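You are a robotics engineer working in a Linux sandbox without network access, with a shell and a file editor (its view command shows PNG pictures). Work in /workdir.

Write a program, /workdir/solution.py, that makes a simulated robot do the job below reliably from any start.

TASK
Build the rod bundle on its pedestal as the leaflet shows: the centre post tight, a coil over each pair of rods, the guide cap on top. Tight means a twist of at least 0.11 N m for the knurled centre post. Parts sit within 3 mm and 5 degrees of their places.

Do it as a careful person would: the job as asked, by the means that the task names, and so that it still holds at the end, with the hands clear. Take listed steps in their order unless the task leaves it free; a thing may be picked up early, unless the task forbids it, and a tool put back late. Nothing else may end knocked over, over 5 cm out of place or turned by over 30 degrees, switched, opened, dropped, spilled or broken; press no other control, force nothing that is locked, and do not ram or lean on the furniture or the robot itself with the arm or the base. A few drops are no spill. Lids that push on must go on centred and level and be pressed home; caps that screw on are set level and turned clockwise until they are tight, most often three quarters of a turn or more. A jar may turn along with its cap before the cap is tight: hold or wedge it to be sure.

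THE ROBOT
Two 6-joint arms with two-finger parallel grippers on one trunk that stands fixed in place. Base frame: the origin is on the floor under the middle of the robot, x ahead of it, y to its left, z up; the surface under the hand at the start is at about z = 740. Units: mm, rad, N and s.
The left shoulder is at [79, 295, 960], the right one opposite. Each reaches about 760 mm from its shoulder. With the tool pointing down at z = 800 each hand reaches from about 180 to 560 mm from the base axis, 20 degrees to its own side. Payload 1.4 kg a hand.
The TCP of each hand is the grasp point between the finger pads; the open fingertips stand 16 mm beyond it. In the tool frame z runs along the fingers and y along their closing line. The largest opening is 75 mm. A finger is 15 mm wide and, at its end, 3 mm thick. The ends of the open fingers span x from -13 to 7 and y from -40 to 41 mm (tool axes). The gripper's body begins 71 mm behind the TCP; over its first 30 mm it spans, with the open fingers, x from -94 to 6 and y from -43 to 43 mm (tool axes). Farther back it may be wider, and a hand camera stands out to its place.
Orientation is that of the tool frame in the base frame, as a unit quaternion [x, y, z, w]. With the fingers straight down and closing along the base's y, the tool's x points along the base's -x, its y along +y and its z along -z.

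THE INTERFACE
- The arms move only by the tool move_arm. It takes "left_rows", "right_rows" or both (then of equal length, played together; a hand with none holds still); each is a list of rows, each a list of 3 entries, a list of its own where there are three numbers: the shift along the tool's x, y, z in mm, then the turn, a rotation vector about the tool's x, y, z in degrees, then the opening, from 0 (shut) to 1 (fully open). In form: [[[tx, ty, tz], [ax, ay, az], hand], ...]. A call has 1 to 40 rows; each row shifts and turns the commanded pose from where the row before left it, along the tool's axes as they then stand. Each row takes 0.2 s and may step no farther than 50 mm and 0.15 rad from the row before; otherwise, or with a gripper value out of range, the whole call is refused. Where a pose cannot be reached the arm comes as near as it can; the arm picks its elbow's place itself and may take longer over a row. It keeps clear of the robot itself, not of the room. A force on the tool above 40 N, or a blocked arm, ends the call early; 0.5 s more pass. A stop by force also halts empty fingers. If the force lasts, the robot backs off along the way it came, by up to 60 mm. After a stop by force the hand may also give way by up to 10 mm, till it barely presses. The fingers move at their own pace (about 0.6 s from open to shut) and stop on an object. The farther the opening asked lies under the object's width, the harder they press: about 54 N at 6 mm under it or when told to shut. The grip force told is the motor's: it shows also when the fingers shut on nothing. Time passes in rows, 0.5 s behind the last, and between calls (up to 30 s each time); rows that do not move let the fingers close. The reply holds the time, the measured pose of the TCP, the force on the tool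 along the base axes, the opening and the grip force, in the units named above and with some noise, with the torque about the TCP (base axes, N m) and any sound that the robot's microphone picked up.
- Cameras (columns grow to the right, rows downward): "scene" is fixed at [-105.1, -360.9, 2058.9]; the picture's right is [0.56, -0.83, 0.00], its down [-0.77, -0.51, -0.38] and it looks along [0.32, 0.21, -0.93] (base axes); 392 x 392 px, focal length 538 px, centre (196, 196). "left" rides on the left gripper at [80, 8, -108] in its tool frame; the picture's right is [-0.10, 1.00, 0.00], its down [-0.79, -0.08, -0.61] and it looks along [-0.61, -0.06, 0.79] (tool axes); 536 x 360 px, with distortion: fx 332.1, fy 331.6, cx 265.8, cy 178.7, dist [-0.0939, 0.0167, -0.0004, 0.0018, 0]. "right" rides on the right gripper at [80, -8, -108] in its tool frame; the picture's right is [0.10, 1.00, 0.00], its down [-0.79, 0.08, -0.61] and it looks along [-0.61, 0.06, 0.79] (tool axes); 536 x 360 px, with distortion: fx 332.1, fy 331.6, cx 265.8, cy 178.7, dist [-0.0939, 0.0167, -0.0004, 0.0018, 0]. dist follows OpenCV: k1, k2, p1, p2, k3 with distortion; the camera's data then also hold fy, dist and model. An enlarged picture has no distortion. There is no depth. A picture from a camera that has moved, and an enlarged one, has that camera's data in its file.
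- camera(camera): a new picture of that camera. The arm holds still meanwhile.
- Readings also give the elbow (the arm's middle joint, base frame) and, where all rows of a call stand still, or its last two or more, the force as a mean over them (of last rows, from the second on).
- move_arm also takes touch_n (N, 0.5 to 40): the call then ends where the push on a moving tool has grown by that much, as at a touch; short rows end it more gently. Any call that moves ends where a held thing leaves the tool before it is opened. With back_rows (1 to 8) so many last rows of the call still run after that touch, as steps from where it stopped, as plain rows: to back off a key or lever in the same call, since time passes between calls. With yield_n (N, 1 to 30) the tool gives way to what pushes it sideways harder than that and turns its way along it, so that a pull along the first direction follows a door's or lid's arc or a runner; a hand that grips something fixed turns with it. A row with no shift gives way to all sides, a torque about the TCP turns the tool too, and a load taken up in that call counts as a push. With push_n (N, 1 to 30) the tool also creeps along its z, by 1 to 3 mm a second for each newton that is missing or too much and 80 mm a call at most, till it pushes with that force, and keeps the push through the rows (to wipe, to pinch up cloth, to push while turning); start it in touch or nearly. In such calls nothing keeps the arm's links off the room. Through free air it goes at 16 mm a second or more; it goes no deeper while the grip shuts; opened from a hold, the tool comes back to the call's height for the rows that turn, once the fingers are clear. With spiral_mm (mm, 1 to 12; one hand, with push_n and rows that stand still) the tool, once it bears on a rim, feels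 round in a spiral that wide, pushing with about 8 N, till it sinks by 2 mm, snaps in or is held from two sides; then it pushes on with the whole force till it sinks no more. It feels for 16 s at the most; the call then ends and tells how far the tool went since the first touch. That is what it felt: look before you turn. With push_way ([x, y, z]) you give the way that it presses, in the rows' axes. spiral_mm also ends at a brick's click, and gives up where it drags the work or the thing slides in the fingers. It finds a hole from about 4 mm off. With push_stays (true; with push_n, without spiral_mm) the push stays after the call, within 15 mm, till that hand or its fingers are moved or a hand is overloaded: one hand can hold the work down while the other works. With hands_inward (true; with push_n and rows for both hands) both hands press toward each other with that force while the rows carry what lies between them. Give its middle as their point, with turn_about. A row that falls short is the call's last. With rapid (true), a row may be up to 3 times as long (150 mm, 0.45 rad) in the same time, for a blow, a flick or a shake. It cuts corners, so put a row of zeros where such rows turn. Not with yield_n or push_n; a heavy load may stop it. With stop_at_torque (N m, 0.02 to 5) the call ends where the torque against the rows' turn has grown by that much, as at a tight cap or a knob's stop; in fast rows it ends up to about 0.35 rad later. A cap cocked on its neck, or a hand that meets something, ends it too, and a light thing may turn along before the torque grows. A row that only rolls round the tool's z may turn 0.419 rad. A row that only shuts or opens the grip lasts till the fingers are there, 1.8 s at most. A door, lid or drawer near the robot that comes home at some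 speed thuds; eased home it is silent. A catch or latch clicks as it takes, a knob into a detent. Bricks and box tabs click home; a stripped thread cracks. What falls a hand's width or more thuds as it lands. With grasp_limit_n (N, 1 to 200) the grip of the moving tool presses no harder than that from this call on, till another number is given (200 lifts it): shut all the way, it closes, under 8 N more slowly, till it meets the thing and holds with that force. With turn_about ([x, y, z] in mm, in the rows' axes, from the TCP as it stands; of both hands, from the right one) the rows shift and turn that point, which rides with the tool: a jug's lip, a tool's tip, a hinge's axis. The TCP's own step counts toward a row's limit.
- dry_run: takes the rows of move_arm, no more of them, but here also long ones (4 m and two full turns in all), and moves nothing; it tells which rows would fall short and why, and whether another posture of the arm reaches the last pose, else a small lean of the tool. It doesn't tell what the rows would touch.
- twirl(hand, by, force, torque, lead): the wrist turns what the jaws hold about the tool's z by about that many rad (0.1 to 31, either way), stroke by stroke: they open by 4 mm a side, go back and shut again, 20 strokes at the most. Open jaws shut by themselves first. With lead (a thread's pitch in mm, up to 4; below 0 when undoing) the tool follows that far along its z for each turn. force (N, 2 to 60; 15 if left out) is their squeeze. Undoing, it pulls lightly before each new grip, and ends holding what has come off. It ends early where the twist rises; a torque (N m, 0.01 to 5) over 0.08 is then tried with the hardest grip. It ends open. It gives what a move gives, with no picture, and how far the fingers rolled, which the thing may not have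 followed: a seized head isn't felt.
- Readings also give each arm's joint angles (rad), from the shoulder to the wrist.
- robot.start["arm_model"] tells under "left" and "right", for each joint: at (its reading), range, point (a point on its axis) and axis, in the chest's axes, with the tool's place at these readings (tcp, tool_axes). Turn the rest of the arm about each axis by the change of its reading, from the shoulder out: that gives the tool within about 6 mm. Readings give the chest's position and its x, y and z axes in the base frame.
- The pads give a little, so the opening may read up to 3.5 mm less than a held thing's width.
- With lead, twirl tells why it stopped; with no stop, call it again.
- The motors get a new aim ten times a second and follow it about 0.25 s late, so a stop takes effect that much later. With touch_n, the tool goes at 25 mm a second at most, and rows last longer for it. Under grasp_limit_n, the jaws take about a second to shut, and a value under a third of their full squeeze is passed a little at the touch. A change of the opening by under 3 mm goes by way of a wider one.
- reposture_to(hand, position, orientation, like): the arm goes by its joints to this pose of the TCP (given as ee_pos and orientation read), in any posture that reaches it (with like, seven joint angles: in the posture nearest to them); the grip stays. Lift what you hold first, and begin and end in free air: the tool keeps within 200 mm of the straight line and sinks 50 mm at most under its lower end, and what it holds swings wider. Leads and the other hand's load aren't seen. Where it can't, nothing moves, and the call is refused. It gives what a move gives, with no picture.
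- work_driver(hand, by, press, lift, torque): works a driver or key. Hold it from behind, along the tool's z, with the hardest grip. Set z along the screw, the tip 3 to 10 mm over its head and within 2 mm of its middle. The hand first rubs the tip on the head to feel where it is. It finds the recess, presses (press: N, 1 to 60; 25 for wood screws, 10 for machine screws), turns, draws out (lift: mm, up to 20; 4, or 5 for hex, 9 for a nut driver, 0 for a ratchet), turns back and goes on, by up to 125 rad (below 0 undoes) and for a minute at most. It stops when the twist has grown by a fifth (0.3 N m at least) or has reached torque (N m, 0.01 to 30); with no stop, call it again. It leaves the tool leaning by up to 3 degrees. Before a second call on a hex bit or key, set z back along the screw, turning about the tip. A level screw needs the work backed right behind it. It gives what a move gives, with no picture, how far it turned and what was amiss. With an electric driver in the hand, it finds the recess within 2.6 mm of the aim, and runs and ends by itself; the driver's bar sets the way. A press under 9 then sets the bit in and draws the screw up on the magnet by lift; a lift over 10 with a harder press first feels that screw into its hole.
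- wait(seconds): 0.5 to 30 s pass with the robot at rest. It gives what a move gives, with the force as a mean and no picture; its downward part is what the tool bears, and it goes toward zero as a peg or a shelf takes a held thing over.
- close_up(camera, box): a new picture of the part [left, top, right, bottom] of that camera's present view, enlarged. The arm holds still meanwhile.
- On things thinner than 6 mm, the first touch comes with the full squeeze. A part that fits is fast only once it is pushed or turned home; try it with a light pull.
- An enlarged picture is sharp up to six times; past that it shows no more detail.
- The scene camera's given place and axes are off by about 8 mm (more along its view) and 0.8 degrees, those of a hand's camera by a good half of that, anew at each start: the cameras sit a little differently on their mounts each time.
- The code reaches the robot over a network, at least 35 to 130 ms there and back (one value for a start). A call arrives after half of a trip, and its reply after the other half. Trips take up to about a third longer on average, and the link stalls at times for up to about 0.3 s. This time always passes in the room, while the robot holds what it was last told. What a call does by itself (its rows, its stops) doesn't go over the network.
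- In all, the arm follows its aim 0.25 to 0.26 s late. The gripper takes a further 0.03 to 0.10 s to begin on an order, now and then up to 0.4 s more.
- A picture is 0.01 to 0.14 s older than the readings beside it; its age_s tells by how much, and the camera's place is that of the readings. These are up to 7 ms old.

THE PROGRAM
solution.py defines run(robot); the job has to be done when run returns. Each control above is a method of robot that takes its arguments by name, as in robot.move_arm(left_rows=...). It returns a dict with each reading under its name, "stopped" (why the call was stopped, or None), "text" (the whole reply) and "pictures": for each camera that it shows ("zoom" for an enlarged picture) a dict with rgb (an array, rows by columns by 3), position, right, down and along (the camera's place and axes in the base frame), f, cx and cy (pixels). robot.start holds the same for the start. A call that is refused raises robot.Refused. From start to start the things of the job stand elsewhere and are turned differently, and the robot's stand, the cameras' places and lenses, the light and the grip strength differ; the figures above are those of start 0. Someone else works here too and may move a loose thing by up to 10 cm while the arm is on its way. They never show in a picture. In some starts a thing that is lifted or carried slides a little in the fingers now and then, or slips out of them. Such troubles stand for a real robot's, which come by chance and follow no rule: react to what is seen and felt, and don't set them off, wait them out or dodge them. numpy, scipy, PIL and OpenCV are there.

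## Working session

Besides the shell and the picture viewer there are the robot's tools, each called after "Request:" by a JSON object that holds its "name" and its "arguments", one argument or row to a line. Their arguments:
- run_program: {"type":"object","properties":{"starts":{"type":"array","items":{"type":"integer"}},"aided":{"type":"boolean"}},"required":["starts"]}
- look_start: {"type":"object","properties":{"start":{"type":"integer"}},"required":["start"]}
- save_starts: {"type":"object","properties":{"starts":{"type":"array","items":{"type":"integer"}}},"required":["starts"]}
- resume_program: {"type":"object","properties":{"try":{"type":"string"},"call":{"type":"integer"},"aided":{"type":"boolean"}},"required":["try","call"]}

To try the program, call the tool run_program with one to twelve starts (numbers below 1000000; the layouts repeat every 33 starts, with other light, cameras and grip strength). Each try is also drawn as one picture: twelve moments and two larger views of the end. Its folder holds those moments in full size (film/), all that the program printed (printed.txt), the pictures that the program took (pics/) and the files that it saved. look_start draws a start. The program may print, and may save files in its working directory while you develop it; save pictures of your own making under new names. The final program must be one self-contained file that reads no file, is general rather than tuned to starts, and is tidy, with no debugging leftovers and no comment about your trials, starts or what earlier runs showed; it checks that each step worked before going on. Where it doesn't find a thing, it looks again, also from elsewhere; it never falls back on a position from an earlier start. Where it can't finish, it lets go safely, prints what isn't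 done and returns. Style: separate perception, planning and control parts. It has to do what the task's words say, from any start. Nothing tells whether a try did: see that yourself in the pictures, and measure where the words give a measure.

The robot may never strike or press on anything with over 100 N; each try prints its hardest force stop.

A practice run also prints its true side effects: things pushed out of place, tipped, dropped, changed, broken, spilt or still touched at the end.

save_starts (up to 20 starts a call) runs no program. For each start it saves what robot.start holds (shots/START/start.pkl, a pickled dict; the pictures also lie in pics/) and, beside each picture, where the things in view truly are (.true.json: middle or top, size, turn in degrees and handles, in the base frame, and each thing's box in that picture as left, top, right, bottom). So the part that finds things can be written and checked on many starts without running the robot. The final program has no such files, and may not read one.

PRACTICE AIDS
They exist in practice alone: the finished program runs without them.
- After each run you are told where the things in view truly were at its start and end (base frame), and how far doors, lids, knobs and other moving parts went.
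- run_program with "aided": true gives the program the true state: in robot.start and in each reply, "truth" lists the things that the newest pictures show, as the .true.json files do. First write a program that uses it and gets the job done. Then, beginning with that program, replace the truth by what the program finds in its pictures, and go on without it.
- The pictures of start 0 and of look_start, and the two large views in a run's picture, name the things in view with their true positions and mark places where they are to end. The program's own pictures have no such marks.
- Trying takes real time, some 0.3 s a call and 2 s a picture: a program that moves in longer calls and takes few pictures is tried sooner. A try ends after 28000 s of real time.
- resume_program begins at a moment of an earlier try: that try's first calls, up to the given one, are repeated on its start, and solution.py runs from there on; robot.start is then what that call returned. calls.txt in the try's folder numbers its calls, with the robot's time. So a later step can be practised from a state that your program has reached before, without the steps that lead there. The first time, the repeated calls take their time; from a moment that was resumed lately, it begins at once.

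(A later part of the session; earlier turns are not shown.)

```bash
cd /workdir; sed -n 341,660p src/f_planning.py
```

```text
    return sorted(seats, key=lambda seat: seat.pose[:3, 3] @ (-1, 0.3, 0))


@dataclass
class Grasp:
    cost: float
    arm: "Arm"
    frame: np.ndarray  # of the tool, in the part's frame
    width: float
    opening: float


def working_costs(scene, arm, tools, heights, opening, part=None):
    """What it costs to work at each tool pose and straight above it; infinite without reach or room."""
    _, first, same = np.unique(np.rint(tools[:, :3] * (300, 300, 300, 3)).reshape(-1, 12) + 0.0, axis=0,
                               return_index=True, return_inverse=True)
    tools, costs = tools[first], np.full(len(first), np.inf)
    q = arm.kinematics.joints(rise(heights)[:, None] @ tools)
    margin = arm.kinematics.margin(q).min(0)
    good = np.flatnonzero((margin > 0.07) & (tools[:, 2, 2] < 0.1))
    spheres = hand_spheres(arm, q[:, good], opening)
    room, tight = scene.gap_to_things(spheres, [part]).min(0), gap_to_table(spheres).min(0)
    if part is not None:
        tight = np.minimum(tight, (part.distance(spheres[..., :3]) - spheres[..., 3]).min((0, 2)))
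    lean = angle_between(tools[good, :3, 2], -UP)
    cost = (0.22 / margin[good]) ** 2 + 10 / np.maximum(room, 0.1) + 2 / np.maximum(tight, 0.1) + (lean / 0.8) ** 2
    costs[good] = np.where((room > 1.2) & (tight > 0.8), cost + arm.reluctance(q[-1, good]), np.inf)
    return costs[same.ravel()]


def sight_costs(scene, arm, tools, point, part=None):
    """What it costs that the camera, at each tool pose, sees a point badly or not at all."""
    cameras = tools @ arm.mount
    seen = apply(inverse(cameras), [point])[:, 0]
    gaps = scene.sight_gaps(cameras[:, :3, 3], [point], [part])[:, 0]
    upward = -seen[:, 1] / seen[:, 2]
    return np.interp(upward, (0.25, 0.45, 0.5, 0.56, 0.8), (0, 1, 2, 7, 9)) + 0.4 * np.clip(6 - gaps, 0, 8)


def seating_costs(scene, arm, seat, frames, width):
    """Costs for each way to hold a part, each like turn of its seat, and each drop."""
    tools = (seat.pose @ seat.shape.alike @ frames[:, None]).reshape(-1, 4, 4)
    costs = np.stack([working_costs(scene, arm, tools, np.array([drop, seat.clear_height(drop)]), width + RELEASE)
                      + (drop / 30) ** 2 for drop in seat.drops], -1)
    good = np.isfinite(costs).any(1)
    lever = distance(apply(tools[good], [-np.array(Kinematics.TCP)])[:, 0, :2], seat.mouth[:2])
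    costs[good] += (sight_costs(scene, arm, rise(seat.entry) @ tools[good], seat.mouth) + (lever / 60) ** 2)[:, None]
    return costs.reshape(len(frames), len(seat.shape.alike), -1)


def all_grasps(arms, shape):
    return [Grasp(grip.cost, arm, frame, grip.width, Gripper.FULL)
            for arm in arms for grip in shape.grips for frame in grip.frames()]


def batches(grasps):
    """Grasps in groups of the same arm and width, each with its frames."""
    for arm, width in {(grasp.arm, grasp.width): None for grasp in grasps}:
        batch = [grasp for grasp in grasps if grasp.arm is arm and grasp.width == width]
        yield arm, width, batch, np.array([grasp.frame for grasp in batch])


def that_take(scene, grasps, part):
    """Those of the grasps that can take a part as it lies, with the cost of that added."""
    found = []
    for arm, width, batch, frames in batches(grasps):
        openings = np.minimum(width + np.array([24, 16, 10]), Gripper.FULL)
        costs = np.array([working_costs(scene, arm, part.pose @ frames, np.array([0, 20, LIFT]), opening, part)
                          + 12 / (opening - width) for opening in openings])
        found += [replace(grasp, cost=grasp.cost + cost.min(), opening=openings[np.argmin(cost)])
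                  for grasp, cost in zip(batch, costs.T) if np.isfinite(cost.min())]
    return found


def that_seat(scene, grasps, seat):
    """Those of the grasps that can bring a part to a seat, with the cost of that added."""
    found = []
    for arm, width, batch, frames in batches(grasps):
        costs = seating_costs(scene, arm, seat, frames, width).min((1, 2))
        found += [replace(grasp, cost=grasp.cost + cost) for grasp, cost in zip(batch, costs) if np.isfinite(cost)]
    return found


def cheapest(grasps):
    return min(grasps, key=lambda grasp: grasp.cost, default=Grasp(np.inf, None, None, 0, 0))


def plan_seating(scene, arm, seat):
    """The held part, described in that like turn which suits the seat best; the drop; and their cost."""
    costs = seating_costs(scene, arm, seat, inverse(arm.held.pose)[None], arm.width)[0]
    best, drop = np.unravel_index(np.argmin(costs), costs.shape)
    alike = seat.shape.alike[best]
    both = np.kron(np.eye(2), alike[:3, :3])
    held = replace(arm.held, pose=arm.held.pose @ inverse(alike), cov=both @ arm.held.cov @ both.T)
    return held, seat.drops[drop], costs.min()


def free_spots(scene, shape, near):
    """Bare places on the table with room for a part, the nearest to a point first."""
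    spots = scene.spots[scene.spots[:, 3] > shape.size / 2 + 12, :3]
    spots = spots[scene.gap_to_things(np.c_[spots, 0 * spots[:, 0] + shape.size / 2][:, None]) > 20]
    chosen = []
    for spot in spots[np.argsort(distance(spots, near))]:
        if len(chosen) < 14 and all(distance(spot, other) > 55 for other in chosen):
            chosen.append(spot)
    return chosen


def resting_seats(scene, shape, near):
    """Where a part may be set down upright, to be taken anew."""
    if shape is ROD:
        return [Seat(ROD, rack, shift(place - UP * RACK.DEPTH), RACK.DEPTH) for rack in scene.loose(RACK)
                for place in RACK.PLACES
                if all(distance(rod.pose[:3, 3], apply(rack.pose, place)) > 25 for rod in scene.loose(ROD))]
    return [Seat(shape, None, shift(spot - shape.foot) @ turned) for spot in free_spots(scene, shape, near)
            for turned in resting(range(0, 180, 30) if shape is COIL else (0,))]


def plan_laying_down(scene, arm, onward=()):
    """A pose of the tool at which the held part, however it sits in the fingers, just touches a bare spot.

    If it can be, the part then lies so that one of the onward grasps can take it."""
    shape = arm.held.shape
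    yaw, pitch = grid(range(-150, 181, 30), range(-40, 81, 5))
    hands = hand_down(yaw * DEG, pitch * DEG)
    parts = apply(hands, np.vstack(arm.held.pieces()))
    heights = parts.mean(1)[:, 2] - parts[..., 2].min(1)
    spots = free_spots(scene, shape, (arm.tool[:3, 3] + (280, 0, TABLE_Z)) / 2)[:8]
    if not spots:
        raise Setback("there is no bare spot on the table")
    tools = np.vstack([shift(spot - np.c_[parts.mean(1)[:, :2], parts[..., 2].min(1)]) @ hands for spot in spots])
    costs = np.tile(heights - heights.min(), len(spots))
    low = costs < 25
    costs[low] += working_costs(scene, arm, tools[low], np.array([0, LIFT]), arm.width + RELEASE)
    costs[~low] = np.inf
    best = [i for i in np.argsort(costs)[:40] if costs[i] < costs.min() + 8]
    if not best:
        raise Setback(f"the {shape.name} can't be laid down")
    after = [min(cheapest(that_take(scene, onward, Thing(shape, tools[i] @ arm.held.pose))).cost, 60) for i in best]
    return tools[best[np.argmin(costs[best] + after)]]


def plan_delivery(scene, grasps, onward, seat):
    """The best of the grasps for a seat, and the seat to go to with it: that one or a resting place.

    Onward are all the grasps that could bring a part to the seat."""
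    best = cheapest(that_seat(scene, grasps, seat)), seat
    least = cheapest(onward).cost
    if best[0].cost > cheapest(grasps).cost + least + RELAY + 5:
        onward = [grasp for grasp in onward if grasp.cost < least + 4]
        rests = [(cheapest(that_take(scene, onward, Thing(seat.shape, rest.pose))).cost + RELAY, rest)
                 for rest in resting_seats(scene, seat.shape, seat.pose[:3, 3] * (0.8, 0.5, 1))]
        for cost, rest in sorted(rests, key=lambda entry: entry[0]):
            if cost + cheapest(grasps).cost + 2 < best[0].cost:
                first = cheapest(that_seat(scene, grasps, rest))
                if first.cost + cost < best[0].cost:
                    best = replace(first, cost=first.cost + cost), rest
    return best


def plan_fetch(scene, arms, parts, seat):
    """Which of the parts to take for a seat, and how.  The last resort is a grasp to move a part to a better spot."""
    grasps = all_grasps(arms, seat.shape)
    onward = that_seat(scene, grasps, seat)
    least = cheapest(onward).cost
    options = [(cheapest(that_take(scene, onward, part)), part) for part in parts]
    for part in parts:
        if min(grasp.cost for grasp, _ in options) > least + RELAY + 8:
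            possible = that_take(scene, grasps, part)
            options.append((plan_delivery(scene, possible, onward, seat)[0], part))
            options.append((replace(cheapest(possible), cost=cheapest(possible).cost + 100), part))
    return min(options, key=lambda option: option[0].cost)


@dataclass
class Push:
    cost: float
    arm: "Arm"
    touch: np.ndarray  # the pose of the tool where the fingers meet the part
    way: np.ndarray
    length: float

    def pose(self, along):
        return shift(along * self.way) @ self.touch


def plan_push(scene, arms, part, point, way, length):
    """The best way for shut fingers to push a part so far, along a level line through a point of it."""
    yaw, pitch, lean = grid(np.arange(0, 360, 20), np.arange(-45, 76, 15), np.arange(-45, 46, 15))
    hands = shift(point) @ hand_down(yaw * DEG, pitch * DEG) @ turn("x", lean * DEG) @ shift(-TIP)
    pushes = [Push(np.inf, None, None, way, length)]
    for arm in arms:
        tools = shift(-way * (part.shape.size + 20)) @ hands[arm.kinematics.margin(arm.kinematics.joints(hands)) > 0]
        fingers = arm.gripper.spheres(0.0)
        fingers = fingers[fingers[:, 2] > -15]
        for _ in range(12 if len(tools) else 0):
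            centres = apply(tools, fingers[:, :3])
            gaps = part.distance(centres) - fingers[:, 3]
            tools = shift(np.outer(gaps.min(1), way)) @ tools
        if len(tools):
            contacts = centres[np.arange(len(tools)), gaps.argmin(1)]
            costs = (np.linalg.norm(np.cross(contacts - point, way), axis=1) / 2.5) ** 2 + 10 * abs(gaps.min(1))
            costs += working_costs(scene, arm, shift(-RUN_UP * way) @ tools, np.array([0, 20, LIFT]), 0.0, part)
            costs += sight_costs(scene, arm, rise(20.0) @ shift(-RUN_UP * way) @ tools, part.middle, part)
            for along in np.linspace(0, length, 2 + int(length / 20))[1:]:
                good = np.flatnonzero(costs < 60)
                q = arm.kinematics.joints(shift(along * way) @ tools[good])
                free = scene.gap_to_things(hand_spheres(arm, q, 0.0), [part]) > 1
                costs[good] += np.where(free & (arm.kinematics.margin(q) > 0.05), 0, 60)
            if costs.min() < 60:
                pushes.append(Push(costs.min(), arm, tools[np.argmin(costs)], way, length))
    return min(pushes, key=lambda push: push.cost)


def plan_correction(scene, arms, seat, extra):
    """The push that a coil or the cap needs to sit well, if any.  A coil can't be pushed outward."""
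    (farthest, most), part, offset = seat.shape.limits, seat.part, seat.offset
    if seat.shape is COIL:
        if abs(seat.skew) > most:
            end = apply(part.pose, (COIL.OUTER, -np.sign(seat.skew) * PAIR_HALF, 11 - COIL.HALF))
            return plan_push(scene, arms, part, end, -seat.pose[:3, 0], 22 * abs(seat.skew) + extra)
        point, back = apply(part.pose, (3, 0, 11 - COIL.HALF)), -np.maximum(offset, (0, -np.inf, 0))
    else:
        point, back = apply(part.pose, -UP * CAP.DISC / 2), -offset
    if np.linalg.norm(offset) > farthest and np.linalg.norm(back) > 1:
        return plan_push(scene, arms, part, point, seat.pose[:3, :3] @ unit(back), np.linalg.norm(back) + extra)
    return None


def plan_freeing(scene, arms, part):
    """A push that takes a part away from what hems it in."""
    spheres, options = part.shape.spheres(part.pose), []
    for way in circle(1, (0, 0, 0), 12):
        gaps = scene.gap_to_things(carried(shift(np.outer(np.arange(0, 61, 4), way)), spheres + (0, 0, 3, 0)), [part])
        reach = min(distance(part.middle + 60 * way, arm.kinematics.base) for arm in arms)
        if gaps.min() > min(gaps[0], 0) - 2.5:
            options.append((3 * (gaps[0] - gaps.min()) - gaps[-1] + max(reach - 480, 0) / 5, way))
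    pushes = [Push(np.inf, None, None, None, 0.0)]
    for cost, way in sorted(options, key=lambda option: option[0])[:6]:
        point = np.r_[part.middle[:2], max(part.middle[2], TABLE_Z + 6)]
        push = plan_push(scene, arms, part, point, way, 60.0)
        pushes.append(replace(push, cost=push.cost + cost))
    return min(pushes, key=lambda push: push.cost)


def side_view(scene, arm, thing, point, unlike, slant=0.7, ranges=(190, 240, 320)):
    """Joint angles for an open look at a point of a thing, from other sides than the given ways of looking."""
    q, ways = viewpoints(scene, arm, point, ranges)
    if not len(q):
        raise Setback("no place to look from")
    eyes = (arm.kinematics.tool(q) @ arm.mount)[:, :3, 3]
    hidden = scene.sight_gaps(eyes, np.linspace(2 * thing.middle - thing.top, thing.top, 5), [thing, *scene.rods_in(thing)]) < 2
    costs = (sum(8 * np.maximum(0.7 - angle_between(ways, way), 0) for way in unlike) + distance(eyes, point) / 80
             + 6 * hidden.mean(1)
             + 4 * abs(angle_between(ways, -UP) - slant) + 0.5 * distance(q, arm.joints) + arm.reluctance(q))
    return q[np.argmin(costs)]


def plan_search(scene, arms):
    """The arm and the joint angles that show most of where a missing part may lie, and how well they show each cell."""
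    cells = scene.CELLS
    chances = scene.chances * scene.on_table(cells) * (scene.gaps_at(cells) > 0)
    likeliest = cells[np.argmax(np.exp(-(distance(cells[:, None], cells) / 100) ** 2) @ chances)]
    options = []
    for arm in arms:
        for point in (likeliest, 0.7 * likeliest + 0.3 * cells.mean(0)):
            for joints in spread_out(viewpoints(scene, arm, point, (280, 360))[0], 25):
                view = scene.unhidden(arm.reseat(arm.first_view, joints))
                clear = (view.shows(cells) * np.interp(distance(cells, view.eye), (330, 600), (1, 0))
                         * np.interp(angle_between(view.eye - cells, UP), (0.6, 1.2), (1, 0)))
                gain = clear @ chances * np.exp(-0.08 * (distance(joints, arm.joints) + arm.reluctance(joints)))
                options.append((gain, arm, joints, np.maximum(clear, 0.4 * (distance(cells, likeliest) < 100))))
    if not options:
        raise Setback("no place to look from")
    return max(options, key=lambda option: option[0])[1:]


def plan_look(scene, arms, parts, point, unlike):
    """The arm and the joint angles that show most of some fitted parts and of what they stand on."""
    options = [(np.inf, None, None)]
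    for rank, arm in enumerate(arms):
        view, (q, _) = arm.reseat(arm.first_view, arm.joints), viewpoints(scene, arm, point, (190, 240, 300))
        for joints in spread_out(q, 40):
            view.camera = arm.kinematics.tool(joints) @ arm.mount
            counts = np.array([len(visible_edges(view.among([other for other in scene.things if other is not thing]),
                                                 thing.shape, thing.pose)) for thing in parts + scene.bases])
            gain = np.sqrt(counts[:len(parts)].clip(0, 80)).mean() + min(counts[len(parts):].sum(), 150) / 35
            cost = (rank + 0.4 * distance(joints, arm.joints) + distance(view.eye, point) / 100 + arm.reluctance(joints)
                    + sum(6 * max(0.5 - angle_between(point - view.eye, way), 0) for way in unlike))
            options.append((cost - gain, arm, joints))
    _, arm, joints = min(options, key=lambda option: option[0])
    if arm is None:
        raise Setback("no place to look from")
    return arm, joints


def plan_stroke(scene, arms, post):
    """The longest clockwise turn that a hand can give the post: the arm, and its tool's poses in order."""
    strokes = []
    for arm in arms:
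        for pitch in range(0, 41, 10):
            tools = post.pose @ replace(POST.grips[0], spins=range(360, -360, -STROKE_STEP), pitches=(pitch,)).frames()
            good = working_costs(scene, arm, tools, np.array([0, LIFT]), POST.LOOSE, post) < 7
            ends = np.flatnonzero(np.diff(np.r_[0, good, 0]))
            strokes += [(b - a - pitch / 5, arm, tools[a:b]) for a, b in zip(ends[::2], ends[1::2]) if b - a > 5]
    if not strokes:
        raise Setback("no hand can turn the post")
    return max(strokes, key=lambda stroke: stroke[0])[1:]
```

```bash
cd /workdir; cat src/g_control.py
```

```text
# =====================================================================================
# Control
# =====================================================================================
class Stopped(Setback):
    """The robot ended a move early."""


class Arm:
    """One arm with its hand and camera.  Poses are the true ones, as far as the calibration knows them."""

    FRICTION = np.array([0.15, 0.45, 0.2, 0.25, 0.2, 0.15]) * DEG  # how far each motor trails its command
    BACKLASH = np.array([0.15, 0.03, 0.0, 0.02, 0.06, 0.07]) * DEG  # how far each link trails its motor
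    STIFFNESS = np.array([80, 80, 80, 10, 10, 10]) * 1000.0         # N mm per rad

    def __init__(self, robot, side):
        self.robot, self.side = robot, side
        self.kinematics = Kinematics(side)
        self.motors, self.slack, self.lead, self.brace = None, np.zeros(6), np.zeros(6), np.zeros(6)
        self.read(robot.start)
        self.wanted = self.goal = self.joints
        self.shunned = []  # postures in which the present step has had a setback
        self.first_view = View(robot.start["pictures"][side], None)
        self.given_mount = inverse(self.kinematics.ideal_tool(self.motors)) @ camera_pose(robot.start["pictures"][side])
        self.mount = self.given_mount
        self.gripper = Gripper(self.mount[:3, 3])
        self.opening = self.width
        self.palette = self.held = None
        self.gripped = 0.0  # the opening at which the held thing was taken
        self.bearing = 0.0  # the weight that hangs in the hand

    # ---- readings
    def read(self, reply):
        angles = np.delete(reply[self.side + "_joint angles"], 2)
        self.read_motors(pose(self.kinematics.ideal_tool(angles)[:3, :3], reply[self.side + "_ee_pos"]))
        self.width = reply[self.side + "_grip_width"]
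        self.force = np.array(reply[self.side + "_wrist_force"])
        self.moment = np.array(reply[self.side + "_moment"])

    def read_motors(self, reading):
        motors = self.kinematics.ideal_joints(reading)
        if self.motors is not None:
            self.slack = np.clip(self.slack + self.motors - motors, -self.BACKLASH, self.BACKLASH)
        self.motors = motors

    @property
    def joints(self):
        return self.motors + self.slack

    @property
    def tool(self):
        return self.kinematics.tool(self.joints)

    @property
    def load(self):
        """The held thing in the world's frame."""
        return replace(self.held, pose=self.tool @ self.held.pose)

    @property
    def holds(self):
        """Whether the fingers still have what they took."""
        return self.held is not None and self.width > 0.6 * self.gripped

    def reluctance(self, q):
        """The cost of going back to where things went wrong."""
        return sum(6 * np.exp(-(distance(q, old) / 0.35) ** 2) for old in self.shunned)

    def raised(self, swing, yaw=0.0, pitch=15 * DEG, radius=260.0, height=290.0):
        """Joint angles for the hand high over the table; swing and yaw count toward the other arm."""
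        kinematics = self.kinematics
        place = kinematics.base * (1, 1, 0) + (radius, 0, TABLE_Z + height)
        q = kinematics.ideal_joints(shift(place) @ hand_down(kinematics.sign * yaw, pitch))
        return q + np.eye(6)[0] * swing

    # ---- pictures
    def look(self, point=None, mm=None):
        """A picture of the whole view, or of so many mm around a point, with the hand masked out."""
        focal, size = self.first_view.focal, np.array(self.first_view.hidden.shape[::-1])
        box = np.r_[0, 0, size]
        if point is not None:
            local = apply(inverse(self.tool @ self.mount), point)
            flat = local[:2] / max(local[2], 1)
            centre = flat * (1 - 0.08 * min(flat @ flat, 1)) * focal + self.first_view.centre
            half = np.clip(mm * focal / max(local[2], 1) / size[1], 1 / 6, 1) * size / 2
            centre = np.clip(centre, half, size - half)
            box = np.r_[centre - half, centre + half]
        picture = self.robot.close_up(camera=self.side, box=[int(round(b)) for b in box])["pictures"]["zoom"]
        self.read_motors(camera_pose(picture) @ inverse(self.given_mount))
        return self.reseat(View(picture, None), self.joints)

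    def reseat(self, view, joints):
        """A view of this hand's camera, placed by the present calibration."""
        view, tool = copy(view), self.kinematics.tool(joints)
        view.camera, view.hidden = tool @ self.mount, 0 * view.hidden
        return view.without([apply(tool, piece) for piece in self.gripper.pieces(self.width)])

    # ---- moves
    def anchor(self):
        """Takes up what the arm is off its aim, so that the next move is reckoned from where it is."""
        self.wanted = self.joints

    def send(self, rows, may_stop=False, **options):
        for first in range(0, len(rows), 40):
            try:
                reply = self.robot.move_arm(**{self.side + "_rows": rows[first:first + 40]}, **options)
            except self.robot.Refused as refusal:
                raise Setback(f"a move was refused: {refusal}")
            self.read(reply)
            if reply["stopped"] or "short by" in reply["text"]:
                self.wanted, self.lead = self.joints, np.zeros(6)
                if may_stop:
                    return reply
                raise Stopped(reply["stopped"] or "a pose was out of reach")
        return reply

    def sag(self, q):
        """How far the soft joints give under the weight in the hand."""
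        if not self.bearing:
            return np.zeros(6)
        heights = apply(self.kinematics.ideal_tool(q + 1e-4 * np.eye(7, 6)), [self.held.middle])[:, 0, 2]
        return self.bearing * (heights[:6] - heights[6]) / 1e-4 / self.STIFFNESS

    def rows(self, path, rest=0, pace=1):
        """Rows for a path of joint angles.  Each joint is led by what friction, backlash and load hold it back."""
        commands = [self.wanted + self.lead + self.brace]
        for q in path:
            most = self.FRICTION + self.BACKLASH
            self.lead, self.wanted, self.brace = np.clip(self.lead + 2 * (q - self.wanted), -most, most), q, self.sag(q)
            commands.extend(joint_line(self.kinematics, commands[-1], q + self.lead + self.brace, 48 * pace, 0.145 * pace))
        tools = self.kinematics.ideal_tool(np.array(commands + commands[-1:] * rest))
        return [[move[:3].tolist(), (move[3:] / DEG).tolist(), float(np.clip(self.opening / Gripper.FULL, 0, 1))]
                for move in untwist(inverse(tools[:-1]) @ tools[1:])]

    def follow(self, path, rest=0, **options):
        return self.send(self.rows(path, rest, 3 if options.get("rapid") else 1), **options)

    def travel(self, scene, goal, opening=None):
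        """Goes to joint angles by a free route.  The fingers may take another opening once they have room."""
        self.goal = goal
        self.anchor()
        height = height_to_clear(scene, self, self.width if opening is None else opening)
        if height:
            self.straight(rise(height) @ self.tool)
            self.anchor()
        self.opening = self.opening if opening is None else opening
        path = [self.wanted]
        for leg in plan_route(scene, self, goal):
            for q in leg[::-1][::2][::-1]:
                path.extend(joint_line(self.kinematics, path[-1], q, 44 if self.held is None else 36, 0.14))
            path.append(path[-1])
        try:
            self.follow(path[1:])
        except Stopped:
            reached = int(np.argmin(distance(path, self.joints)))
            self.follow(path[max(reached - 4, 0):max(reached, 1)][::-1], may_stop=True)
            raise

    def straight(self, goal, step=10.0, **options):
        """Moves the tool in a straight line from where it was last sent."""
        return self.follow(tool_line(self.kinematics, self.kinematics.tool(self.wanted), goal, step), **options)

    def settle(self, goal, tolerance=1.0, point=(0, 0, 0), tries=4):
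        """Corrects until a point of the tool's frame is so near its place at the goal; gives what is left."""
        for attempt in range(tries + 1):
            miss = distance(apply(self.tool, point), apply(goal, point))
            if miss < tolerance or attempt == tries:
                return miss
            self.anchor()
            self.straight(goal, 4.0)

    def peck(self, aim):
        """Brings the held thing down from a little above a pose of the tool, and presses it down lightly."""
        depth, force = self.held.shape.peck
        start, above = self.kinematics.tool(self.wanted), rise(12.0) @ aim
        corners = [start, above, rise(-depth) @ aim]
        if start[2, 3] < above[2, 3] - 3:
            corners.insert(1, rise(above[2, 3] - start[2, 3]) @ start)
        self.bearing = self.held.shape.weight
        rows = self.rows(np.vstack([tool_line(self.kinematics, a, b, 4.1 if b is corners[-1] else 8.1)
                                    for a, b in zip(corners, corners[1:])]))
        self.bearing -= force
        self.send(rows + self.rows([self.wanted]))

    def relax(self):
        """Stops pressing on, or bearing, what the hand touches."""
        self.bearing = 0.0
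        self.follow([self.joints])

    def set_opening(self, opening, **options):
        self.opening = float(opening)
        self.follow([], rest=1, **options)
```

```bash
cd /workdir; sed -n 1,330p src/h_job.py
```

```text
# =====================================================================================
# The job
# =====================================================================================
class Unfinished(Exception):
    """A step failed for good."""


class Job:
    TIGHT = 0.25  # N m; well over the twist asked, as the reading includes the wrist's friction
    PECKS = 9
    INSIDE = 5.0  # a part that has gone so deep has found its seat
    PARK = {"left": -0.25, "right": -0.5}  # swing of each arm at rest
    TRIES = 7
    # Swing, yaw and pitch in degrees, radius and height of the poses from which a hand surveys its side.
    SURVEY = ((0, 50, 10, 300, 290), (30, 25, 20, 340, 260), (30, -75, 10, 260, 260), (0, -100, 0, 340, 260),
              (0, -50, 10, 260, 260))

    def __init__(self, robot):
        self.arms = [Arm(robot, "left"), Arm(robot, "right")]
        self.scene = Scene()
        self.pedestal = None
        self.seats = {}  # the seats of each kind of part
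        self.ways = []  # the ways of looking that were tried for the present step
        self.sweeps = {arm: 0 for arm in self.arms}

    def park(self, arm):
        goal = arm.raised(self.PARK[arm.side])
        if abs(arm.joints - goal).max() > 0.1:
            arm.travel(self.scene, goal)

    def nearest(self, point):
        """The arms, the nearest to a point first."""
        return sorted(self.arms, key=lambda arm: distance(arm.kinematics.base, point))

    def take_over(self, arm):
        """Clears the way for one arm."""
        for other in self.arms:
            if other is not arm:
                self.park(other)

    # ---- getting to know the table
    def survey_poses(self, arm):
        """Joint angles high over one side of the table, a little different each time."""
        aside = (0, 14, -14, 28)[self.sweeps[arm] % 4]
        self.sweeps[arm] += 1
        q = np.array([arm.raised((swing + aside) * DEG, yaw * DEG, pitch * DEG, radius, height)
                      for swing, yaw, pitch, radius, height in self.SURVEY])
        return q[hand_clearance(self.scene, arm, q, Gripper.FULL) > 15]

    def sweep(self, arm):
        """Wide pictures from high up, each with its joint angles."""
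        self.take_over(arm)
        shots = []
        for joints in self.survey_poses(arm):
            arm.travel(self.scene, joints, Gripper.FULL)
            shots.append((arm.look(), arm.joints))
        return shots

    def find_fingers(self, arm, shots):
        """Corrects the place of the camera on the hand by where it sees the fingers."""
        steady = copy(shots[0][0])
        steady.image = np.mean([view.image for view, _ in shots], axis=0)
        steady.camera, steady.hidden = arm.mount, 0 * steady.hidden
        fingers = find_fingertips(steady, arm.width)
        note("fingers", fingers.score, fingers.pose[:3, 3])
        if fingers.score < 0.5:
            raise Setback(f"the {arm.side} camera doesn't show its fingers")
        arm.mount = inverse(fingers.pose) @ arm.mount

    def sight_pedestal(self, arm, view, joints, place, floors):
        seen = recognise(view, arm.palette.masks(view)["cream"], PEDESTAL, place, PEDESTAL.postures, floors, 2)
        if seen is None or seen.score < 0.7 or len(visible_edges(view, PEDESTAL, seen.pose)) < 110:
            return []
        return [Sighting(arm.kinematics, joints, replace(seen, pose=arm.mount @ inverse(view.camera) @ seen.pose))]

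    def wide_views(self, shots):
        views = [(arm, arm.reseat(view, joints)) for arm in shots for view, joints in shots[arm]]
        return [(view, arm.palette.masks(view)) for arm, view in views]

    def take_stock(self, shots):
        """Lists the things that the wide pictures of both arms show."""
        views = self.wide_views(shots)
        self.scene.bounds, self.scene.spots = table_bounds(views), bare_spots(views)
        self.scene.things = [self.pedestal, find_leaflet(views)]
        for shape in (COLLAR, POST, CAP, COIL):
            update_stock(self.scene, views, shape)
        rack = spot_rack(self.scene, views)
        if merit(rack) < 15:
            raise Setback("the rack isn't seen")
        self.scene.things += [rack, *racked_rods(rack)]

    def prepare(self):
        shots, sightings = {}, []
        for arm in self.arms:
            arm.set_opening(Gripper.FULL)
            shots[arm] = self.sweep(arm)
            arm.palette = Palette([view for view, _ in shots[arm]])
            self.find_fingers(arm, shots[arm])
            for view, joints in shots[arm]:
                view = arm.reseat(view, joints)
                for place in blob_places(view, arm.palette.masks(view)["cream"], PEDESTAL):
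                    sightings += self.sight_pedestal(arm, view, joints, place, TABLE_Z + np.arange(-45, 46, 15))
        if not sightings:
            raise Setback("the pedestal isn't seen")
        self.pedestal = calibrate(sightings)
        self.take_stock(shots)
        for arm in self.arms[::-1]:
            self.take_over(arm)
            centre = self.pedestal.pose[:3, 3]
            options, _ = viewpoints(self.scene, arm, centre, (230, 280, 330), gap=38)
            for q in spread_out(options, 7):
                arm.travel(self.scene, q)
                view = arm.look(centre, 230)
                sightings += self.sight_pedestal(arm, view, arm.joints, centre, TABLE_Z + np.arange(-15, 16, 15))
            self.pedestal = calibrate(sightings)
            note("calibrated", arm.side, len(sightings), self.pedestal)
            if sum(sighting.kinematics is arm.kinematics for sighting in sightings) < 4 or self.pedestal.score < 0.4:
                raise Setback(f"the {arm.side} camera's views of the pedestal don't agree")
        self.take_stock(shots)

    def search(self, shape):
        """Looks over the table, the likeliest places first, until all parts of a kind are known."""
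        for _ in range(3 if self.scene.loose(shape) else 9):
            arm, joints, clear = plan_search(self.scene, self.arms)
            self.take_over(arm)
            arm.travel(self.scene, joints, Gripper.FULL)
            view = arm.look()
            note("search", view)
            self.scene.chances *= 1 - 0.7 * clear
            if shape is ROD:
                update_rods(self.scene, view, arm.palette.masks(view))
            else:
                update_stock(self.scene, [(view, arm.palette.masks(view))], shape, upset=True)
            if self.scene.missing(shape) <= 0:
                return

    # ---- close looks
    def among(self, view, target=None):
        """A view with all that may hide a thing in it."""
        loads = [arm.load for arm in self.arms if arm.held is not None and arm.held is not target]
        return view.among([thing for thing in self.scene.things + loads if thing is not target])

    def see(self, view, thing, mm=1.5, degrees=1.0):
        """A known thing as a view shows it."""
        seen = refit(self.among(view, thing), thing, mm, degrees)
        note("see", self.among(view, thing), seen, (replace(thing),), untwist(inverse(thing.pose) @ seen.pose))
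        return seen

    def aligned(self, view, *others):
        """A view with its camera put right by the pedestal, the collar and others, as far as it shows them."""
        view = copy(view)
        for base in [*self.scene.bases, *others]:
            seen = self.see(view, base, 1.5, 0.4)
            if seen.score > 0.6 and seen.found > 35:
                view.camera, view.exact = base.pose @ inverse(seen.pose) @ view.camera, True
        return view

    def look_aside(self, arm, thing, point, unlike, mm, *view_options):
        """A picture of a point of a thing, from a side that is new for this step."""
        self.take_over(arm)
        arm.travel(self.scene, side_view(self.scene, arm, thing, point, [*unlike, *self.ways], *view_options), Gripper.FULL)
        view = arm.look(point, mm)
        self.ways.append(point - view.eye)
        return view

    def close_look(self, arm, part, unlike=()):
        """A view of a part, with what stands in front of it hidden, and its masks."""
        view = self.scene.unhidden(self.look_aside(arm, part, part.middle, unlike, 60 + 1.3 * part.shape.size), part)
        return view, arm.palette.masks(view)

    def inspect_rack(self, arm, rack, unlike):
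        view = self.look_aside(arm, rack, rack.middle + 45 * UP, unlike, 350, 0.5, (230, 280))
        masks = arm.palette.masks(view)
        seen = find_rack(self.scene, view, masks, rack.middle, self.scene.places_taken(rack))
        note("rack", view, seen, (replace(rack),))
        if seen.score < 0.72 or seen.found < 40:
            raise Setback("the rack isn't seen clearly")
        self.scene.move_rack(rack, seen)
        for rod in self.scene.rods_in(rack):
            if nose_absent(view, masks, rod):
                self.scene.forget(rod)

    def inspect_stray(self, arm, rod, unlike):
        """How a rod lies that isn't in the rack, from two sides."""
        views = [self.close_look(arm, rod, unlike) for _ in range(2)]
        known = [other for other in self.scene.things if other.shape is ROD and other is not rod]
        fits = [trace_rod(self.scene, pair, pixel) for pair in (views, views[::-1])
                for pixel in stray_noses(self.scene, *pair[0], known)[:2]]
        seen = max(fits or [Thing(ROD, rod.pose)], key=lambda fit: merit(fit) - distance(fit.middle, rod.middle) / 5)
        note("stray1", views[0][0], seen, (views, replace(rod)))
        note("stray2", views[1][0], seen)
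        return seen

    def inspect_part(self, arm, part, unlike):
        """How a part lies; if one look leaves that open, from two sides."""
        shape = part.shape
        view, masks = first = self.close_look(arm, part, unlike)
        seen = refit_nearby(view, part, 1.5, 1.5)
        note("inspect", view, seen, (replace(part),))
        for postures in (shape.postures, shape.upsets):
            if seen.score < 0.88 and len(postures):
                other = recognise(view, masks[shape.colour], shape, part.middle, postures, self.scene.floors(shape, part.middle))
                seen = max(seen, other or seen, key=merit)
                note("inspect", view, seen)
        if seen.score < 0.85 and masks[shape.colour].any():
            part.pose = seen.pose if seen.score > 0.5 else part.pose
            views = [first, self.close_look(arm, part)]
            fits = [fit_in_all([view for view, _ in views], seen)]
            if fits[0].score < 0.85:
                fits.append(recognise_anyhow(views, shape, seen.middle) or fits[0])
            seen = max(fits, key=merit)
            note("inspect1", views[0][0], seen)
            note("inspect2", views[1][0], seen)
        return seen

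    def inspect(self, arm, part, unlike):
        """Finds out from close by how a part lies.  For a rod in the rack, the rack tells that."""
        holder = self.scene.holder(part)
        if holder is not part:
            return self.inspect_rack(arm, holder, unlike)
        seen = (self.inspect_stray if part.shape is ROD else self.inspect_part)(arm, part, unlike)
        if seen.score < 0.5:
            self.scene.forget(part)
            raise Setback(f"the {part.shape.name} isn't where it was")
        part.pose, part.cov, part.score, part.inspected = seen.pose, seen.cov, seen.score, True

    def check_hold(self, arm, view):
        """Measures how the part sits in the hand."""
        if not arm.holds:
            raise Setback(f"the {arm.held.shape.name} slipped out of the fingers")
        before = arm.held
        arm.held = fit_held(self.among(view, arm.held), arm.palette.masks(view), arm.tool, arm.held)
        note("held", self.among(view, arm.held), arm.load, (arm.tool, before), untwist(shift(-PAD) @ arm.held.pose @ inverse(before.pose) @ shift(PAD)))

    def confirm(self, arm, view, seat):
        """Brings the pose of a part up to date, if a hand's view shows it in its seat."""
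        part, view = seat.part, self.among(view, seat.part)
        seen = refit(view, part, 0.2, 0.2)
        note("confirm", view, seen, untwist(inverse(seat.pose) @ seen.pose), float(np.sqrt(seen.cov[5, 5]) / DEG), view.exact, float(colour_share(view, arm.palette.masks(view), seen)))
        in_place = seen.tilt < 4 * DEG and abs(seat.height(seen)) < 2.5 and distance(seen.pose[:3, 3], seat.pose[:3, 3]) < 5
        plain = seen.score > 0.6 and seen.found > 20 and colour_share(view, arm.palette.masks(view), seen) > 0.22
        if in_place and plain and (view.exact or not part.shape.limits):
            part.pose, part.cov, part.score = seen.pose, seen.cov, seen.score

    def review(self, seats, arm=None):
        """Looks from several sides until it is known how each part sits; gives the seats where none is seen."""
        ways = []
        while len(ways) < 4 + len(seats) and not all(seat.measured for seat in seats):
            parts = [seat.part for seat in seats if not seat.measured]
            point = (np.mean([part.middle for part in parts], axis=0) + seats[0].base.middle) / 2
            arms = sorted(self.nearest(point), key=lambda other: other is not arm)
            arm, joints = plan_look(self.scene, arms, parts, point, ways)
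            self.take_over(arm)
            arm.travel(self.scene, joints)
            view = self.aligned(arm.look(point, 190))
            ways.append(point - view.eye)
            for seat in seats:
                self.confirm(arm, view, seat)
        return [seat for seat in seats if not seat.part.score]

    # ---- taking a part
    def choose(self, seat):
        """The loose part that is best taken for a seat, seen from close by, and the way to take it."""
        shape, scene = seat.shape, self.scene
        if scene.missing(shape) > 0:
            self.search(shape)
        while True:
            if not scene.loose(shape):
                raise Setback(f"no {shape.name} is to be seen")
            parts = sorted(scene.loose(shape), key=lambda part: scene.holder(part) is not part)
            grasp, part = plan_fetch(scene, self.arms, parts, seat)
            if part.inspected:
                break
            eyes = [(rise(LIFT) @ part.pose @ grasp.frame @ grasp.arm.mount)[:3, 3]] if grasp.arm else []
            self.inspect(grasp.arm or self.nearest(part.middle)[0], part, [part.middle - eye for eye in eyes])
        if grasp.arm is None and scene.holder(part) is part:
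            self.push(plan_freeing(scene, self.arms, part), part)
            scene.lose(part)
        if grasp.arm is None:
            raise Setback(f"the {shape.name} can't be taken as it lies")
        return grasp, part

    def push(self, push, part):
        """Pushes a part with shut fingers, aiming by a look from just above."""
        arm = push.arm
        if arm is None:
            raise Setback(f"the {part.shape.name} is out of the fingers' reach")
        self.take_over(arm)
        note("push", arm.side, push.cost, push.way, push.length, push.touch[:3, 2], push.touch[:3, 0])
        arm.travel(self.scene, arm.kinematics.joints(rise(LIFT) @ push.pose(-RUN_UP)), 0.0)
        arm.anchor()
        arm.straight(rise(20.0) @ push.pose(-RUN_UP), rest=2)
        view = arm.look(part.middle, 150)
        drift = view.camera @ inverse(self.aligned(view, part).camera)
        push = replace(push, touch=shift(apply(drift, part.middle) - part.middle) @ push.touch)
        arm.straight(push.pose(-RUN_UP), 6.0)
        arm.settle(push.pose(-RUN_UP), 1.0, TIP, 2)
        arm.straight(push.pose(push.length), max(2.0, push.length / 8))
        arm.settle(push.pose(push.length), 1.2, TIP, 1)
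        note("pushed", apply(arm.tool, TIP) - apply(push.pose(push.length), TIP), arm.force)
        arm.anchor()
        arm.straight(push.pose(push.length - RUN_UP - 2), 4.0)
        arm.straight(rise(LIFT) @ arm.tool)

    def take(self, grasp, part):
        arm, shape = grasp.arm, part.shape
        self.take_over(arm)
        note("grasp", grasp, part)
        arm.travel(self.scene, arm.kinematics.joints(rise(LIFT) @ part.pose @ grasp.frame), grasp.opening)
        view = self.among(arm.look(part.middle, 30 + shape.size), part)
        seen = refit_nearby(view, part, 1.5, 1.0)
        note("above", view, seen, (replace(part),), untwist(inverse(part.pose) @ seen.pose))
        if seen.score < (0.5 if self.scene.letdowns(part) else 0.72):
            self.scene.distrust(part)
            raise Setback(f"the {shape.name} isn't seen where it was")
        part.pose, part.cov, part.inspected = seen.pose, seen.cov, False
        goal = part.pose @ grasp.frame
        arm.anchor()
        arm.straight(rise(20.0) @ goal)
        arm.straight(goal, 6.0)
        miss = arm.settle(goal, 2.0, PAD, 2)
        if shape is ROD and part.tilt > 80 * DEG:
            arm.straight(rise(-5.0) @ arm.kinematics.tool(arm.wanted))
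        arm.set_opening(0, grasp_limit_n=200)
        note("closed", miss, arm.width, untwist(inverse(goal) @ arm.tool))
        if abs(arm.width + 1 - grasp.width) > 3:
            arm.set_opening(grasp.opening)
            raise Setback(f"the fingers missed the {shape.name}")
```

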